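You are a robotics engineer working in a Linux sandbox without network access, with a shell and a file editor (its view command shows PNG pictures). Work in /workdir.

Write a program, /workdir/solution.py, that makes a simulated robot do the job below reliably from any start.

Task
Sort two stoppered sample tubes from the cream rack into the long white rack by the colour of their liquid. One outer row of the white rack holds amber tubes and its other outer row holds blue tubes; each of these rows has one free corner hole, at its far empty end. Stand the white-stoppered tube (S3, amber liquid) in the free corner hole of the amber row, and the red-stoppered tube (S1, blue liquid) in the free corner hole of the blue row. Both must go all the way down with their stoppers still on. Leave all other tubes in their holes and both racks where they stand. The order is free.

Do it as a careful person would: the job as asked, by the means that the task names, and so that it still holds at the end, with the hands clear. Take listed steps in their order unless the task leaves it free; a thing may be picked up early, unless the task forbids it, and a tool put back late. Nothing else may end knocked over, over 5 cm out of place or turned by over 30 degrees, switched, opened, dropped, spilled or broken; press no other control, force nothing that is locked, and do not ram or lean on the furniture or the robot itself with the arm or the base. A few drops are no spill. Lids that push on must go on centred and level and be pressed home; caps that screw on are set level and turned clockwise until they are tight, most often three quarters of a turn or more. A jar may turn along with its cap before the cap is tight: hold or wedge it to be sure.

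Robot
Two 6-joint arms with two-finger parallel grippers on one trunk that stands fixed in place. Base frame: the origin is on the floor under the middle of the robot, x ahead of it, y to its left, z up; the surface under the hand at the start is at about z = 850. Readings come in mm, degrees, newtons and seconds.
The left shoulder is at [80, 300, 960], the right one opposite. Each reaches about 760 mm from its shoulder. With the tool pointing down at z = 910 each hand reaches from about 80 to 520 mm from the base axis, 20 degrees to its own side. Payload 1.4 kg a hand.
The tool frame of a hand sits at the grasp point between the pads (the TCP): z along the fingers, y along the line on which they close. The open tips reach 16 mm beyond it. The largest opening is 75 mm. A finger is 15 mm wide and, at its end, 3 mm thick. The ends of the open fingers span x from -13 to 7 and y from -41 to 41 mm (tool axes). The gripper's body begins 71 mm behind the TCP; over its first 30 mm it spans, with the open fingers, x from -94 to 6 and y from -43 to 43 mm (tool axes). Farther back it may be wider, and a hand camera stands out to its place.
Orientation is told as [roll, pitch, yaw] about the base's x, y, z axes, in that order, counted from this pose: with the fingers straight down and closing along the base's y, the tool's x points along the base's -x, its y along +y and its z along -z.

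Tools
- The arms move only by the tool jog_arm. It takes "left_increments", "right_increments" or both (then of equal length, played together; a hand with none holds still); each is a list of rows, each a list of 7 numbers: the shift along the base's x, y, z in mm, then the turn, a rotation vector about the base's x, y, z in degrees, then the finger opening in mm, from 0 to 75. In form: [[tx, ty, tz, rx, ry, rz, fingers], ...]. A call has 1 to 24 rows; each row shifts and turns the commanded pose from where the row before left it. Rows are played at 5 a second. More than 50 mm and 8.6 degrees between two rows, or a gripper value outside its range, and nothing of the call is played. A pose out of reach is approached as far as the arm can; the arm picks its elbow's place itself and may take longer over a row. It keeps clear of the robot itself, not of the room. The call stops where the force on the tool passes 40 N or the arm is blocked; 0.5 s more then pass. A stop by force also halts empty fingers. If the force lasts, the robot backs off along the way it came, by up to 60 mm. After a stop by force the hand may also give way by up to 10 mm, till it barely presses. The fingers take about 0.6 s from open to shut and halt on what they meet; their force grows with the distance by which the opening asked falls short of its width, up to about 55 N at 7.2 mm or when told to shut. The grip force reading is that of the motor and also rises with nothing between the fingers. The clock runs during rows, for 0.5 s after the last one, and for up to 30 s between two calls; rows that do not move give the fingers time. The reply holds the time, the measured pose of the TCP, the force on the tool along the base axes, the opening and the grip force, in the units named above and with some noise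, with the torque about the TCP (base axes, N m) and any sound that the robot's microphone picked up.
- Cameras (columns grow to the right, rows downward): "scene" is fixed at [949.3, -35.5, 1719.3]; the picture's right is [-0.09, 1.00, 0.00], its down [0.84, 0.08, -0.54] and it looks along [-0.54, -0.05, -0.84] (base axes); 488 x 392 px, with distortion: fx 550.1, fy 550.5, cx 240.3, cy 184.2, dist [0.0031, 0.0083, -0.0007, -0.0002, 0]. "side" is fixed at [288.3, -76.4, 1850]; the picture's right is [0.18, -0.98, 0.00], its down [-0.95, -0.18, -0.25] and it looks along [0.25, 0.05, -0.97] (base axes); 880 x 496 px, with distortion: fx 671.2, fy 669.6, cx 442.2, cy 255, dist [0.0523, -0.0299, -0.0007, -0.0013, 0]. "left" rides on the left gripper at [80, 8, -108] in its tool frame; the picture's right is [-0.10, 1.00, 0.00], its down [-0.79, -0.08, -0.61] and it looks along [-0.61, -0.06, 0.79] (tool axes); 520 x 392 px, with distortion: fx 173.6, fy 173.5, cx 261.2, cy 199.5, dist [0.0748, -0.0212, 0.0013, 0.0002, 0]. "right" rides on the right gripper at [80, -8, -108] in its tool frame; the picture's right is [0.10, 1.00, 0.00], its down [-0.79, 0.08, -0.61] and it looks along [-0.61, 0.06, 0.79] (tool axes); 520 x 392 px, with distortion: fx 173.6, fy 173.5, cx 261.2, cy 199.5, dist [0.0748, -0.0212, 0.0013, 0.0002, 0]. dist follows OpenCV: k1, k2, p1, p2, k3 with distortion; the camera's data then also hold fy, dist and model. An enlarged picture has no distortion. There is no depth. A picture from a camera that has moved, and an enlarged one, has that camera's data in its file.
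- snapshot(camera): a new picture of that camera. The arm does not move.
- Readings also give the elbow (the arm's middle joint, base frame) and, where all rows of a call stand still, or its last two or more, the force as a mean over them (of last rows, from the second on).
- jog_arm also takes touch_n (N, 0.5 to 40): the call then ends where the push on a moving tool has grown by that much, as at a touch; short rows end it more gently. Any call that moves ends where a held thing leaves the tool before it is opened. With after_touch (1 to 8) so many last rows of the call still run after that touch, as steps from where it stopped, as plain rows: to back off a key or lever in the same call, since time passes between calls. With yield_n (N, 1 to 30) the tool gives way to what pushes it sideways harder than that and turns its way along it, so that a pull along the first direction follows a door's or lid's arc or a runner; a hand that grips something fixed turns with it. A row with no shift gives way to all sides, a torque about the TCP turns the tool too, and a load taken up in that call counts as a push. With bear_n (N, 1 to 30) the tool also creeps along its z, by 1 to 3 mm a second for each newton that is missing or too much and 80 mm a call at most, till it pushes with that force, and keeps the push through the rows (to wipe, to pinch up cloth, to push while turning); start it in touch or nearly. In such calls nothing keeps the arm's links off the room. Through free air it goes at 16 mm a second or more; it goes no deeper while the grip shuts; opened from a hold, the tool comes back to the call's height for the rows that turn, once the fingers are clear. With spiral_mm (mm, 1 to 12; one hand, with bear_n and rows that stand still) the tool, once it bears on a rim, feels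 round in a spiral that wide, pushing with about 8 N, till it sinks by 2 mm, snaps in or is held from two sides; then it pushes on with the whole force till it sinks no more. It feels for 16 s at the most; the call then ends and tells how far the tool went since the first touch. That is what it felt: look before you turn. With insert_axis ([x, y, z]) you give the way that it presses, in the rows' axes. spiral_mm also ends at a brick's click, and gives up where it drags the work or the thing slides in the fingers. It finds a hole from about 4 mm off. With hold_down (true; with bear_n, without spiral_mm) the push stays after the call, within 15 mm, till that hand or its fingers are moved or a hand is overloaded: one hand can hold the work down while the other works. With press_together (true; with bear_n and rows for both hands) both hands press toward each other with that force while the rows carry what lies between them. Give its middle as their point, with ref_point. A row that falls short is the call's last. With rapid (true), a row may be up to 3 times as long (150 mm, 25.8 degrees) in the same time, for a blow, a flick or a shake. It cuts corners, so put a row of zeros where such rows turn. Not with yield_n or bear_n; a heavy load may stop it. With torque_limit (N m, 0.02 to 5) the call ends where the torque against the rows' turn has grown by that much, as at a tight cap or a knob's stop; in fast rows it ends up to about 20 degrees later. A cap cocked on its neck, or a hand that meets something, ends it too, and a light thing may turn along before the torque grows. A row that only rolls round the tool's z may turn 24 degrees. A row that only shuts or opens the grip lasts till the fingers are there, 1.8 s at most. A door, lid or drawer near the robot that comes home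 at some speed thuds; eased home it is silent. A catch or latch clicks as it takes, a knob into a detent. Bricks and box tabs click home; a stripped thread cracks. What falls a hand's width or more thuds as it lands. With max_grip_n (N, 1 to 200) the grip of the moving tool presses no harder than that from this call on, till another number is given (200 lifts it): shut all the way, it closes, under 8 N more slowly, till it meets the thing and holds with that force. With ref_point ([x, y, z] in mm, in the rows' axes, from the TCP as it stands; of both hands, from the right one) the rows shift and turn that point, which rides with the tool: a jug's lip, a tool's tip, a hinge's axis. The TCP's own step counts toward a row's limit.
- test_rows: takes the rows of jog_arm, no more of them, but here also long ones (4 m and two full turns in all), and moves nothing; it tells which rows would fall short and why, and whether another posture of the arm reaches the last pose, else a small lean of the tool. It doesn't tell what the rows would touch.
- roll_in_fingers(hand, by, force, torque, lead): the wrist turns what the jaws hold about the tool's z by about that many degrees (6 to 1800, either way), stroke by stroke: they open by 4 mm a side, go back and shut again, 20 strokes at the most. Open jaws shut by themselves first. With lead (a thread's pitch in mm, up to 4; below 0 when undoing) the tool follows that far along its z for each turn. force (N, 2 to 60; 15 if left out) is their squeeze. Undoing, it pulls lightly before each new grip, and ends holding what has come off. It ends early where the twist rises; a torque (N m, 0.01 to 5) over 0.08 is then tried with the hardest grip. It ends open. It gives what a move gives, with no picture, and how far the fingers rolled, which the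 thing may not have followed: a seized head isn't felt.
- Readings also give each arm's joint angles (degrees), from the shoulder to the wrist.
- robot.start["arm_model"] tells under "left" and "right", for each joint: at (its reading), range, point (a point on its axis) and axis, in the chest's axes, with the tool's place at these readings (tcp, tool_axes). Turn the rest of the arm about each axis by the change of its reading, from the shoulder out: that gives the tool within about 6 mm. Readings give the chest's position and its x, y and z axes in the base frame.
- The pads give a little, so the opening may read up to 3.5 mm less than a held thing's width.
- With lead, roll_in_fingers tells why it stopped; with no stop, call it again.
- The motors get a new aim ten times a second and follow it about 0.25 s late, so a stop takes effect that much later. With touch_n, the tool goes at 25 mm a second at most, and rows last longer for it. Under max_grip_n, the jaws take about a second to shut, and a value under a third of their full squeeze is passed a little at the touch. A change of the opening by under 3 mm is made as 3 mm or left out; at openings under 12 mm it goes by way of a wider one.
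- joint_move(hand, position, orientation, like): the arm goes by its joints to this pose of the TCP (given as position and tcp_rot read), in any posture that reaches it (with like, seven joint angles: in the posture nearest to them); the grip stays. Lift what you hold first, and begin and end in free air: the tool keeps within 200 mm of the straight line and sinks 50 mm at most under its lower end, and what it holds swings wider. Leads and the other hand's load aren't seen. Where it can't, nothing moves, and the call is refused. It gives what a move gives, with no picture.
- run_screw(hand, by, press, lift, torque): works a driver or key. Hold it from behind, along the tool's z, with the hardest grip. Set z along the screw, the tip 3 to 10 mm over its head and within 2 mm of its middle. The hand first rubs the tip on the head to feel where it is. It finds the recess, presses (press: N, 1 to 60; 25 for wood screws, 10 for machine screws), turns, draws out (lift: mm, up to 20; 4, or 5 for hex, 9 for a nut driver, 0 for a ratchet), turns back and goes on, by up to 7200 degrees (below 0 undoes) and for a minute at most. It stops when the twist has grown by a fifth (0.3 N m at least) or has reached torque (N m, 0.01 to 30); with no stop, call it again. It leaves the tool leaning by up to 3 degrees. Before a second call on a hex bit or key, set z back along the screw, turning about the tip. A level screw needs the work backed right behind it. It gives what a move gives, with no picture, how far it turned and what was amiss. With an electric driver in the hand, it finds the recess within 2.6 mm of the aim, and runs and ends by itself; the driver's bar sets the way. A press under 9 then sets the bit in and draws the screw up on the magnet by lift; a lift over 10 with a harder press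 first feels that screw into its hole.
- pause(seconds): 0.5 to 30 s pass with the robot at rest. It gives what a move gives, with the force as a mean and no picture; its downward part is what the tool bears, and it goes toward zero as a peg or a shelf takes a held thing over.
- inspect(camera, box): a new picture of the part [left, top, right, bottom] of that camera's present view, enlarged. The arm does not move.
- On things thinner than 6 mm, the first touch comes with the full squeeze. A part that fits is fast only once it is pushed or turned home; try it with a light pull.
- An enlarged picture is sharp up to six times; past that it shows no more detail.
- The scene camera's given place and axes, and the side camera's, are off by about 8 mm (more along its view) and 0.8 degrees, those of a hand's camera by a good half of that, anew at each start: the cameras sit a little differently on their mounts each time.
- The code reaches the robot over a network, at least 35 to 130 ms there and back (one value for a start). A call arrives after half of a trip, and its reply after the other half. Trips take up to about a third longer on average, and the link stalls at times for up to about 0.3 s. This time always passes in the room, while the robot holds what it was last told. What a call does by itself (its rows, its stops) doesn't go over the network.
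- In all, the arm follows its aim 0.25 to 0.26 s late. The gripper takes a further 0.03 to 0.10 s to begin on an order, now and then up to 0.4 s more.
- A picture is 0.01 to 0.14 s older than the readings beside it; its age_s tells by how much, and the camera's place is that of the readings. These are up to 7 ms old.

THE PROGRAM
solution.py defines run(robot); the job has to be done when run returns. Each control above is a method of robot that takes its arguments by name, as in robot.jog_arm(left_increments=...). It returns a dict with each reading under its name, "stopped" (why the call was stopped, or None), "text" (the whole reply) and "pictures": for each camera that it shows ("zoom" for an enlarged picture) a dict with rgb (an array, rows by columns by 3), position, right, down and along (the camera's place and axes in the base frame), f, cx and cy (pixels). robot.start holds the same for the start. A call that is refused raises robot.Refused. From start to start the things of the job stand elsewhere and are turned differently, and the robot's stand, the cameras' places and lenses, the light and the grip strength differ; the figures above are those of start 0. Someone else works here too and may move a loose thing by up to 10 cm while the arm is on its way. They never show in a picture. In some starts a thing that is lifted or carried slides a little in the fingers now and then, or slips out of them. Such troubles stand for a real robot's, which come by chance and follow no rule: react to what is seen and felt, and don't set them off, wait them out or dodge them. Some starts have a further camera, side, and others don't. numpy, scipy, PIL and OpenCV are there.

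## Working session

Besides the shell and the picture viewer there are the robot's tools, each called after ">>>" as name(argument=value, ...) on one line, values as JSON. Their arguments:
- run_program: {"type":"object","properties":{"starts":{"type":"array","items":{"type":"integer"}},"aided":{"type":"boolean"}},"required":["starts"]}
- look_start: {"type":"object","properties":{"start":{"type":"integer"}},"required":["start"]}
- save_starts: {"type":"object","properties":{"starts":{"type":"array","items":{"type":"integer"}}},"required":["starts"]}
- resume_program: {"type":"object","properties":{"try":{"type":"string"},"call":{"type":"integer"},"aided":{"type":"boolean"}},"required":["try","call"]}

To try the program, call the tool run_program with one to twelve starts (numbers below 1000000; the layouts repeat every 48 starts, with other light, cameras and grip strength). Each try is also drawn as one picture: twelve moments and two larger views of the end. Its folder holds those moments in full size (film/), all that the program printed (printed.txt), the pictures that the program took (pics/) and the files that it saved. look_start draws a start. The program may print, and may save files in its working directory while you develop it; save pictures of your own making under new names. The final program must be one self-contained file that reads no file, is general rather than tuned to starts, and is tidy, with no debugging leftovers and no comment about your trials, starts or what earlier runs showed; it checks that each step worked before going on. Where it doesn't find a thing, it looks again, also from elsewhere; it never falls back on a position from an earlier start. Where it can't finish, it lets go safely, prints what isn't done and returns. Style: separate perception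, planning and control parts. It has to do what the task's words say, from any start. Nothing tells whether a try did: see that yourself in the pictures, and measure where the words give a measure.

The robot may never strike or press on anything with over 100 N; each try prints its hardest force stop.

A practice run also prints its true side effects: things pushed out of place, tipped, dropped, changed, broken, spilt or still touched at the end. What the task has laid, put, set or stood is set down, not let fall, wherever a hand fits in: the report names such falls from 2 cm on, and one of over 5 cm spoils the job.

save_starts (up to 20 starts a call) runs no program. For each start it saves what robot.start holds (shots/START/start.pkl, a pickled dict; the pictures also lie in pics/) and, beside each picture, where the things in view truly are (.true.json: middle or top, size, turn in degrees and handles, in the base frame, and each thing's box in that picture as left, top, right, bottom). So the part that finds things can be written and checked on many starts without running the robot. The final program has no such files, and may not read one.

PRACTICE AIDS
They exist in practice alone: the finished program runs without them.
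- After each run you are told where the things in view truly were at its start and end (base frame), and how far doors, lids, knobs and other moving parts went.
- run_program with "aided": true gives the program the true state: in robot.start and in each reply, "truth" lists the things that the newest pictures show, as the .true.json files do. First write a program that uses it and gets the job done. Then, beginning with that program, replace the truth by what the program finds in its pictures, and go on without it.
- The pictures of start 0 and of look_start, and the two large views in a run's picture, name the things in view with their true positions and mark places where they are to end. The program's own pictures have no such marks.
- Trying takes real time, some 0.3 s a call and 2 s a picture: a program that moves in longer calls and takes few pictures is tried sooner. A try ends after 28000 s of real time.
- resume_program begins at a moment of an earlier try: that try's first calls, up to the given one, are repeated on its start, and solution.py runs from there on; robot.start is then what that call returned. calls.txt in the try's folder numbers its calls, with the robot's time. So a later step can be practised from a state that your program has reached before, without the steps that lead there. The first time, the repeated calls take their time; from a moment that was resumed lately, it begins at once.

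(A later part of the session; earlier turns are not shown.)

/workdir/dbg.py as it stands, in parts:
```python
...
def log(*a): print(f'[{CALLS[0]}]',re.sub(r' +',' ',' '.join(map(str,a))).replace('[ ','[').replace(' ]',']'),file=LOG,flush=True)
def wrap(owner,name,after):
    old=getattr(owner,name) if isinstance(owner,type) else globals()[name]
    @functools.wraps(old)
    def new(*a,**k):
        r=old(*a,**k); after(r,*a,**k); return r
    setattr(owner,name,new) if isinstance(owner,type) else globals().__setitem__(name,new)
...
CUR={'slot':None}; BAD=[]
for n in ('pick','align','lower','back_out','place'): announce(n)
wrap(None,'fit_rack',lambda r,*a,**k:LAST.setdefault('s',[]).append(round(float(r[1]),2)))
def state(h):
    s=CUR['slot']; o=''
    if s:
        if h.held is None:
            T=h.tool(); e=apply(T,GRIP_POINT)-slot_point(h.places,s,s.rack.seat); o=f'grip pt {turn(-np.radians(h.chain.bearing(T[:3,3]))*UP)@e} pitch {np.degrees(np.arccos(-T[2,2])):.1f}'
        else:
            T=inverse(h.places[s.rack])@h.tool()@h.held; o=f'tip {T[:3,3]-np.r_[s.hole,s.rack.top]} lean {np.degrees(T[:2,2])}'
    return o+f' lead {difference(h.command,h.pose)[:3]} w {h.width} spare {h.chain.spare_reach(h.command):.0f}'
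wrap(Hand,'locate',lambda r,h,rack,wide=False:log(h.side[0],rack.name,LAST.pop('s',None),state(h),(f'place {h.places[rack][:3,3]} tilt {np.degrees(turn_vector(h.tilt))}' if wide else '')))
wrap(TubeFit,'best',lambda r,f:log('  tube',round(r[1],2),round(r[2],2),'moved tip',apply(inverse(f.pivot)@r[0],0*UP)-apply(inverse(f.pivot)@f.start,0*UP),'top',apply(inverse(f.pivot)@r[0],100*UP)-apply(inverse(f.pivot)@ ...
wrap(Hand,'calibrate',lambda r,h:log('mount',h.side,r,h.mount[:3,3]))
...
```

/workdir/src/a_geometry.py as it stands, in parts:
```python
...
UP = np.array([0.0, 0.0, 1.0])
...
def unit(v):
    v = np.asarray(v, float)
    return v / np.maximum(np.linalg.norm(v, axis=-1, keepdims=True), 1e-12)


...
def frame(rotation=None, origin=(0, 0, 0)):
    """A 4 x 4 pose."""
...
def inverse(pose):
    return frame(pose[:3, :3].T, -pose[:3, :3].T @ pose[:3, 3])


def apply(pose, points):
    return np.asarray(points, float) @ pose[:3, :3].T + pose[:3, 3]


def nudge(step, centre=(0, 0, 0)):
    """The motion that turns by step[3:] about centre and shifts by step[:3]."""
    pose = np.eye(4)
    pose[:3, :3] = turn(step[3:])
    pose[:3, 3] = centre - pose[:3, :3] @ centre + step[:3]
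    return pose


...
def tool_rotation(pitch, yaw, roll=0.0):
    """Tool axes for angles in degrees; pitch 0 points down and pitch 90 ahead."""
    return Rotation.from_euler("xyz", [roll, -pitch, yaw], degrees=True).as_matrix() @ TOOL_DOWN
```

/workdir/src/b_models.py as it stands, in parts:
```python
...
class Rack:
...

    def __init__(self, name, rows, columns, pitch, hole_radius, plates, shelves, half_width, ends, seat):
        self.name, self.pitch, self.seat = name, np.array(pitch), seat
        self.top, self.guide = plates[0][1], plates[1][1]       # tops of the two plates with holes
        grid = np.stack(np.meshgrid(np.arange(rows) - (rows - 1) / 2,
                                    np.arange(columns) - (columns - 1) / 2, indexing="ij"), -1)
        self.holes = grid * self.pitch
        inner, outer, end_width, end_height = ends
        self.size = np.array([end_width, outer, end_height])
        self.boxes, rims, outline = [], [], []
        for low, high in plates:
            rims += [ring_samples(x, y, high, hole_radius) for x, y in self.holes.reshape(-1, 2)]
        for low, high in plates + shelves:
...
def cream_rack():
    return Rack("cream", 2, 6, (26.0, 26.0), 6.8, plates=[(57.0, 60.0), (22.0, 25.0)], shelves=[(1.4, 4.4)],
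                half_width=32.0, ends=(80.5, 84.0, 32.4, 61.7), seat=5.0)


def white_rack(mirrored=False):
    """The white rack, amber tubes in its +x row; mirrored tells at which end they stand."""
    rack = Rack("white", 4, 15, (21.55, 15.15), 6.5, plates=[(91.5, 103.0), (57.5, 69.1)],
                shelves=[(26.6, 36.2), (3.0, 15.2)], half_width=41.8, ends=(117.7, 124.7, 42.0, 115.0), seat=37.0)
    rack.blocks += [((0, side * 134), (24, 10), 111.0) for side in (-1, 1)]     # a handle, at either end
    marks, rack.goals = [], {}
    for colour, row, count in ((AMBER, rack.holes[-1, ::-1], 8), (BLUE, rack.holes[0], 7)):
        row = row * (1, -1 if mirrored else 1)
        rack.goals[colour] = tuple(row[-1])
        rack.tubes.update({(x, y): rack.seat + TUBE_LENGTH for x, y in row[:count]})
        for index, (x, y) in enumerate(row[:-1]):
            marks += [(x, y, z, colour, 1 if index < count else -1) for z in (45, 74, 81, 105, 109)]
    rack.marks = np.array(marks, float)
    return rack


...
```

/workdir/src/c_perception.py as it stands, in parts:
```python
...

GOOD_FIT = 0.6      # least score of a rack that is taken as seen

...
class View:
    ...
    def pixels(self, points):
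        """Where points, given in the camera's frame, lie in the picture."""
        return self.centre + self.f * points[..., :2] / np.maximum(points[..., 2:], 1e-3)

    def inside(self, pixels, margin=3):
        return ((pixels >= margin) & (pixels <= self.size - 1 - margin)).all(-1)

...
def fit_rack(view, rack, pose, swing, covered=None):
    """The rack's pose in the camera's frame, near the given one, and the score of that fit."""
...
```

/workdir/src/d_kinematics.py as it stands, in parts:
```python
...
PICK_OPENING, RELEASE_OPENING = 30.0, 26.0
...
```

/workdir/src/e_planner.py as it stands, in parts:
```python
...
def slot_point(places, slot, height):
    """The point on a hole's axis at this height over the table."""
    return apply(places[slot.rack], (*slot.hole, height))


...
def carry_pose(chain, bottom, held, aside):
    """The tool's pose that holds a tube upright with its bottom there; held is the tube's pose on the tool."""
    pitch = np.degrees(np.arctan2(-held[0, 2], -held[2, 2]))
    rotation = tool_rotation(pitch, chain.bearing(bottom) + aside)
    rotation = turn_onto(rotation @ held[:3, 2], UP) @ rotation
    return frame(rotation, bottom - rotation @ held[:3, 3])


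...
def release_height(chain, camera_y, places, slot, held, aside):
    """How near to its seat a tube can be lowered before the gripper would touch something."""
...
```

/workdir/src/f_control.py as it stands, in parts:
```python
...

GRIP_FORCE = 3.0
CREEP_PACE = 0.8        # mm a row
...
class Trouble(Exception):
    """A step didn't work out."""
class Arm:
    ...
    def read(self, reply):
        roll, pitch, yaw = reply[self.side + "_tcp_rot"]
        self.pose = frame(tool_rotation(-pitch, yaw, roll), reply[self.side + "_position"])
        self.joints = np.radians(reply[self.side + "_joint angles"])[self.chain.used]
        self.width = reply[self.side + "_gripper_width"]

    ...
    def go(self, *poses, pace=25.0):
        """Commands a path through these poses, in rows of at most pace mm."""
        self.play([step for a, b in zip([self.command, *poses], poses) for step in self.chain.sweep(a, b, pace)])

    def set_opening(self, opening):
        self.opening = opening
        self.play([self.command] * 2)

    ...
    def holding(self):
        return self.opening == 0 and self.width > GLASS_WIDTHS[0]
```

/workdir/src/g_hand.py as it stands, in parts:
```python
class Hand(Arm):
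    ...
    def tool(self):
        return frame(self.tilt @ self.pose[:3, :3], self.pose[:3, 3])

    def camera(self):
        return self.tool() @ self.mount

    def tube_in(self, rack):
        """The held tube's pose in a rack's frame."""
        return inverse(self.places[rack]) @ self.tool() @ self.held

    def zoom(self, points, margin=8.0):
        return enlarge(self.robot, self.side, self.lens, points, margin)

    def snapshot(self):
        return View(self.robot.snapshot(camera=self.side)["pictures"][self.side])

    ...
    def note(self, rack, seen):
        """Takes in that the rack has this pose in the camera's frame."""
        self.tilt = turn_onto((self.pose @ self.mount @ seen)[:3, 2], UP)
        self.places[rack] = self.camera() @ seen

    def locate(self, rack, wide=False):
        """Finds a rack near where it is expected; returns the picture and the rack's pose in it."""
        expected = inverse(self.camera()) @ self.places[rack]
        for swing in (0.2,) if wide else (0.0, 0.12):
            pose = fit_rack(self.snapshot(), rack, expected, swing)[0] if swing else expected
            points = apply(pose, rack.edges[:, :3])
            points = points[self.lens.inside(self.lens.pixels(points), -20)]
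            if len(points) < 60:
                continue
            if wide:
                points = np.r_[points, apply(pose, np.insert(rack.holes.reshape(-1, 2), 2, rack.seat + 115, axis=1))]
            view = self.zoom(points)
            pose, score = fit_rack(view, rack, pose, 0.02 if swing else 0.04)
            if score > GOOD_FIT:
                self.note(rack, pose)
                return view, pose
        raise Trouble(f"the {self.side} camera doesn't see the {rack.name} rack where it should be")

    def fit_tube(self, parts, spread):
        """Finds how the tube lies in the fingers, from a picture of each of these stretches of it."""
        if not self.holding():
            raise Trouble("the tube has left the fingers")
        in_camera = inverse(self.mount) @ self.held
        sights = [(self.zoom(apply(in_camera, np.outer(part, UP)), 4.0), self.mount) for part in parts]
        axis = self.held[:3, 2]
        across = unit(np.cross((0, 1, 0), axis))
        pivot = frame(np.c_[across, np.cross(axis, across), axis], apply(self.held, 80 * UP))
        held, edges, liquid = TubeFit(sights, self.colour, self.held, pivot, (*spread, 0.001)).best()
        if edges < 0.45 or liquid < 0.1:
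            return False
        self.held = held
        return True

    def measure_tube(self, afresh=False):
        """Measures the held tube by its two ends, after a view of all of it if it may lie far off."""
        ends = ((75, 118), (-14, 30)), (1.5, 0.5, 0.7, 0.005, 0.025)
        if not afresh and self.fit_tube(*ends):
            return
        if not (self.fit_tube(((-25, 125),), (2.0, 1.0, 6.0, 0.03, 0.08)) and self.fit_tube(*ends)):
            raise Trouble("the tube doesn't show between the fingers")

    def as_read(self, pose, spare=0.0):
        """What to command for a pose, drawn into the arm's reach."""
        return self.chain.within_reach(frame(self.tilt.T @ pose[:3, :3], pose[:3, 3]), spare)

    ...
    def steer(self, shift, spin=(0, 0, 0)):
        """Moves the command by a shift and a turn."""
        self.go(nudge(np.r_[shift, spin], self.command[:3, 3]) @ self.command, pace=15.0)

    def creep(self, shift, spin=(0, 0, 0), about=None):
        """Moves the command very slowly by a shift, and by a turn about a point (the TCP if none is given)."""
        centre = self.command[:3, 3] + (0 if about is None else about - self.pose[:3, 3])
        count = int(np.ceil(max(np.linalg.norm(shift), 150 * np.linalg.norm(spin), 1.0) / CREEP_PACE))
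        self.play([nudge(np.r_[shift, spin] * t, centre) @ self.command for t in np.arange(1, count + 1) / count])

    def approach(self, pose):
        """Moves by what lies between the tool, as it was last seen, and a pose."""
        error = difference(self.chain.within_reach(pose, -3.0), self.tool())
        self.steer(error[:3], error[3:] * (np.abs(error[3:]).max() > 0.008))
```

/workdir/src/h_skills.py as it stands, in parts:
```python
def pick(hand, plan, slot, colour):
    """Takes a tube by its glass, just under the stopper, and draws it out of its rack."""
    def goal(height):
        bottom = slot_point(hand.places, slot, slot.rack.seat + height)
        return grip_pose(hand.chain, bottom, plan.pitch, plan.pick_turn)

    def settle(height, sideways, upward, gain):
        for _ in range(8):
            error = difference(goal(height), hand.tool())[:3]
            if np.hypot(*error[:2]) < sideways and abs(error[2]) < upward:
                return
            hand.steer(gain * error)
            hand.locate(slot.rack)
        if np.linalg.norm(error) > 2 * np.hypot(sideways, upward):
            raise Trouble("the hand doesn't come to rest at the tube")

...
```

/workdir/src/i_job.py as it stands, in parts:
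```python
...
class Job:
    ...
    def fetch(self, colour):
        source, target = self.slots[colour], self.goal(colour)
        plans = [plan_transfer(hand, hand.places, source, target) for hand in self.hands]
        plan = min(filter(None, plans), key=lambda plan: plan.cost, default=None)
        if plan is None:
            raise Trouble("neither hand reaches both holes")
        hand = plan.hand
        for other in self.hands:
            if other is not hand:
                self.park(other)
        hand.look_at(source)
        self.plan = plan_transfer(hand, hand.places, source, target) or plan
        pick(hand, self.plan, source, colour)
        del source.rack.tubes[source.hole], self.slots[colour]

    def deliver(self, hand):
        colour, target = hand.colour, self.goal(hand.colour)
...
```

```bash
cd /workdir && python3 - <<'E'
s=open('src/f_control.py').read()
s=s.replace("GRIP_FORCE = 3.0","GRIP_FORCE = 14.0")
s=s.replace("""        self.joints = np.radians(reply[self.side + "_joint angles"])[self.chain.used]\n""","")
open('src/f_control.py','w').write(s)

s=open('src/b_models.py').read()
s=s.replace("""    def __init__(self, name, rows, columns, pitch, hole_radius, plates, shelves, half_width, ends, seat):
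        self.name, self.pitch, self.seat = name, np.array(pitch), seat
        self.top, self.guide = plates[0][1], plates[1][1]       # tops of the two plates with holes
""","""    def __init__(self, name, rows, columns, pitch, hole_radius, plates, shelves, half_width, ends, guide, seat):
        self.name, self.pitch = name, np.array(pitch)
        self.top, self.guide, self.seat = plates[0][1], guide, seat     # where a tube's bottom meets each plate
""")
s=s.replace("32.4, 61.7), seat=5.0)","32.4, 61.7), guide=25.0, seat=5.0)")
s=s.replace("""                shelves=[(26.6, 36.2), (3.0, 15.2)], half_width=41.8, ends=(117.7, 124.7, 42.0, 115.0), seat=37.0)""",
"""                shelves=[(26.6, 36.2), (3.0, 15.2)], half_width=41.8, ends=(117.7, 124.7, 42.0, 115.0),
                guide=73.0, seat=37.0)""")
s=s.replace("rack.goals[colour] = tuple(row[-1])","rack.goals[colour] = tuple(row[-1] * (1.015, 1))")
open('src/b_models.py','w').write(s)

s=open('src/c_perception.py').read()
s=s.replace("GOOD_FIT = 0.6      # least score of a rack that is taken as seen","GOOD_FIT, FAIR_FIT = 0.6, 0.45      # least scores of a rack that is searched for, and of one that is followed")
open('src/c_perception.py','w').write(s)

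s=open('src/g_hand.py').read()
old=s[s.index("    def locate(self"):s.index("    def fit_tube(self")]
new='''    def in_sight(self, rack, pose):
        """The points on a rack's edges that the camera has in view."""
        points = apply(pose, rack.edges[:, :3])
        return points[self.lens.inside(self.lens.pixels(points), -20)]

    def locate(self, rack, wide=False):
        """Finds a rack near where it is expected; returns the picture and the rack's pose in it."""
        expected = inverse(self.camera()) @ self.places[rack]
        for swing in (0.2,) if wide else (0.0, 0.12):
            pose = fit_rack(self.snapshot(), rack, expected, swing)[0] if swing else expected
            points = self.in_sight(rack, pose)
            if len(points) < 60:
                continue
            if wide:
                points = np.r_[points, apply(pose, np.insert(rack.holes.reshape(-1, 2), 2, rack.seat + 115, axis=1))]
            view = self.zoom(points)
            pose, score = fit_rack(view, rack, pose, 0.02 if swing else 0.04)
            if score > GOOD_FIT:
                self.note(rack, pose)
                return view, pose
        raise Trouble(f"the {self.side} camera doesn't see the {rack.name} rack where it should be")

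    def track(self, rack):
        """Follows a rack after a short move."""
        expected = inverse(self.camera()) @ self.places[rack]
        points = self.in_sight(rack, expected)
        if len(points) >= 60:
            pose, score = fit_rack(self.zoom(points), rack, expected, 0.0)
            shift = apply(pose @ inverse(expected), points.mean(0)) - points.mean(0)
            if score > FAIR_FIT and np.linalg.norm(shift) < 4.0:
                return self.note(rack, pose)
        self.locate(rack)

'''
s=s.replace(old,new)
s=s.replace("""    def creep(self, shift, spin=(0, 0, 0), about=None):
        \"\"\"Moves the command very slowly by a shift, and by a turn about a point (the TCP if none is given).\"\"\"
        centre = self.command[:3, 3] + (0 if about is None else about - self.pose[:3, 3])
        count = int(np.ceil(max(np.linalg.norm(shift), 150 * np.linalg.norm(spin), 1.0) / CREEP_PACE))
""","""    def creep(self, shift, spin, about, pace):
        \"\"\"Moves the command by a shift, and by a turn about a point, in rows of at most pace mm.\"\"\"
        centre = self.command[:3, 3] + about - self.pose[:3, 3]
        count = int(np.ceil(max(np.linalg.norm(shift), 150 * np.linalg.norm(spin), 1.0) / pace))
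""")
open('src/g_hand.py','w').write(s)

s=open('src/h_skills.py').read()
head=s[:s.index("    hand.locate(slot.rack)\n    gripped = hand.tool()")]
tail='''    hand.track(slot.rack)
    hand.colour = colour
    hand.held = inverse(hand.tool()) @ frame(None, slot_point(hand.places, slot, slot.rack.seat))


def misalignment(hand, slot, aim=(0, 0)):
    """How the held tube is off a hole's axis: a point on it, the shift of that point, and the turn (rack's axes)."""
    tube = hand.tube_in(slot.rack)
    point = np.clip(slot.rack.top - tube[2, 3], 0, 50) / 2 * UP
    return point, np.r_[np.add(slot.hole, aim) - apply(tube, point)[:2], 0], np.cross(tube[:3, 2], UP)


def follow_axis(hand, slot, rise, aim=(0, 0), gain=1.0, pace=CREEP_PACE):
    """One slow step of the held tube along a hole's axis, which also takes out a part of its misalignment."""
    point, shift, spin = misalignment(hand, slot, aim)
    to_base = hand.places[slot.rack][:3, :3]
    about = apply(hand.tool() @ hand.held, point)
    hand.creep(to_base @ (0.6 * gain * shift + rise * UP), to_base @ spin * 0.5 * gain, about, pace)
    if not hand.holding():
        raise Trouble("the tube has left the fingers")
    hand.track(slot.rack)


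def draw_out(hand, slot, step, pace):
    """Eases the held tube up along a hole's axis till it is clear of the hole."""
    for _ in range(30):
        if hand.tube_in(slot.rack)[2, 3] > slot.rack.top + 4:
            return
        follow_axis(hand, slot, step, pace=pace)
    raise Trouble("the tube doesn't come out of its hole")


def align(hand, plan, slot):
    """Brings the held tube upright over a hole, by way of a pose from which the camera sees more of the rack."""
    def goal(height):
        return carry_pose(hand.chain, slot_point(hand.places, slot, slot.rack.top + height), hand.held, plan.place_turn)

    high = goal(58)
    back = unit(high[:3, 2] * (-1, -1, 0))
    hand.go(hand.as_read(nudge(np.r_[55 * back, np.radians(12) * np.cross(back, UP)], high[:3, 3]) @ high))
    hand.locate(slot.rack)
    hand.approach(goal(48))
    hand.approach(goal(27))
    hand.locate(slot.rack)


def lower(hand, plan, slot, aim):
    """Eases the held tube down along a hole's axis as far as the hand fits; False if it sticks on the way."""
    rack = slot.rack
    checks = [rack.top + 30, rack.top + 10]     # heights at which the tube is measured again
    lag = waited = 0.0      # how far the tube has fallen behind its command, and steps spent on lining it up
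    for _ in range(80):
        if checks and hand.tube_in(rack)[2, 3] < checks[0]:
            hand.measure_tube()
            checks.pop(0)
        height = hand.tube_in(rack)[2, 3]
        end = rack.seat + release_height(hand.chain, hand.camera_y, hand.places, slot, hand.held, plan.place_turn)
        if height < end + 1.5:
            return True
        if lag > 9.0:
            break
        _, shift, spin = misalignment(hand, slot, aim)
        gap = min((height - plate for plate in (rack.top, rack.guide) if height - plate > -3), default=np.inf)
        drop = min(np.clip(gap / 3, 3.0, 6.0), 0.5 * (height - end) + 0.5)
        bearing = lag > 2.5 and gap < 3
        if not 0 < gap < 7:
            waited = 0
        elif not bearing and np.linalg.norm(shift) + 35 * np.linalg.norm(spin) > 0.9 + 0.1 * waited:
            drop, waited = 0.5, waited + 1
        follow_axis(hand, slot, -drop, aim, gain=0.0 if bearing else 1.0)
        sunk = height - hand.tube_in(rack)[2, 3]
        lag = max(lag + drop - sunk - 0.5, 0.0) if height - sunk < rack.top + 1.5 else 0.0
    if height < rack.guide - 8:
        return True
    follow_axis(hand, slot, lag + 4, gain=0.0)
    return False


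def place(hand, plan, slot):
    """Stands the held tube in a slot and backs away."""
    hand.measure_tube(afresh=True)
    align(hand, plan, slot)
    for aim in ((0, 0), (-1, 0), (1, 0), (0, 0)):
        if lower(hand, plan, slot, aim):
            break
        draw_out(hand, slot, 6.0, CREEP_PACE)
        follow_axis(hand, slot, 14.0, pace=3.0)
    else:
        raise Trouble("the tube sticks in its hole")
    hand.set_opening(RELEASE_OPENING)
    hand.colour = hand.held = None
    hand.steer(35 * UP - 20 * hand.tool()[:3, 2])
'''
open('src/h_skills.py','w').write(head.replace("Takes a tube by its glass, just under the stopper, and draws it out of its rack.","Takes a tube by its glass, just under the stopper.")+tail)

s=open('src/i_job.py').read()
s=s.replace("""        del source.rack.tubes[source.hole], self.slots[colour]
""","""        del source.rack.tubes[source.hole], self.slots[colour]
        draw_out(hand, source, 11.0, 2.5)
""")
open('src/i_job.py','w').write(s)

s=open('dbg.py').read()
s=s.replace("('pick','align','lower','back_out','place')","('pick','align','lower','draw_out','place')")
s=s.replace("wrap(TubeFit,","wrap(Hand,'track',lambda r,h,rack:log(h.side[0],LAST.pop('s',None),state(h)))\nwrap(TubeFit,")
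open('dbg.py','w').write(s)
E
./mk.sh dbg.py; python3 - <<'E'
from dev import *
# check the look-down turn
p=frame(tool_rotation(70,0),(500,0,1000)); back=unit(p[:3,2]*(-1,-1,0)); q=nudge(np.r_[55*back,np.radians(12)*np.cross(back,UP)],p[:3,3])@p; print(np.degrees(np.arccos(-q[2,2])),q[:3,3])
E
```

```text
58.00000000000001 [ 445.    0. 1000.]
```

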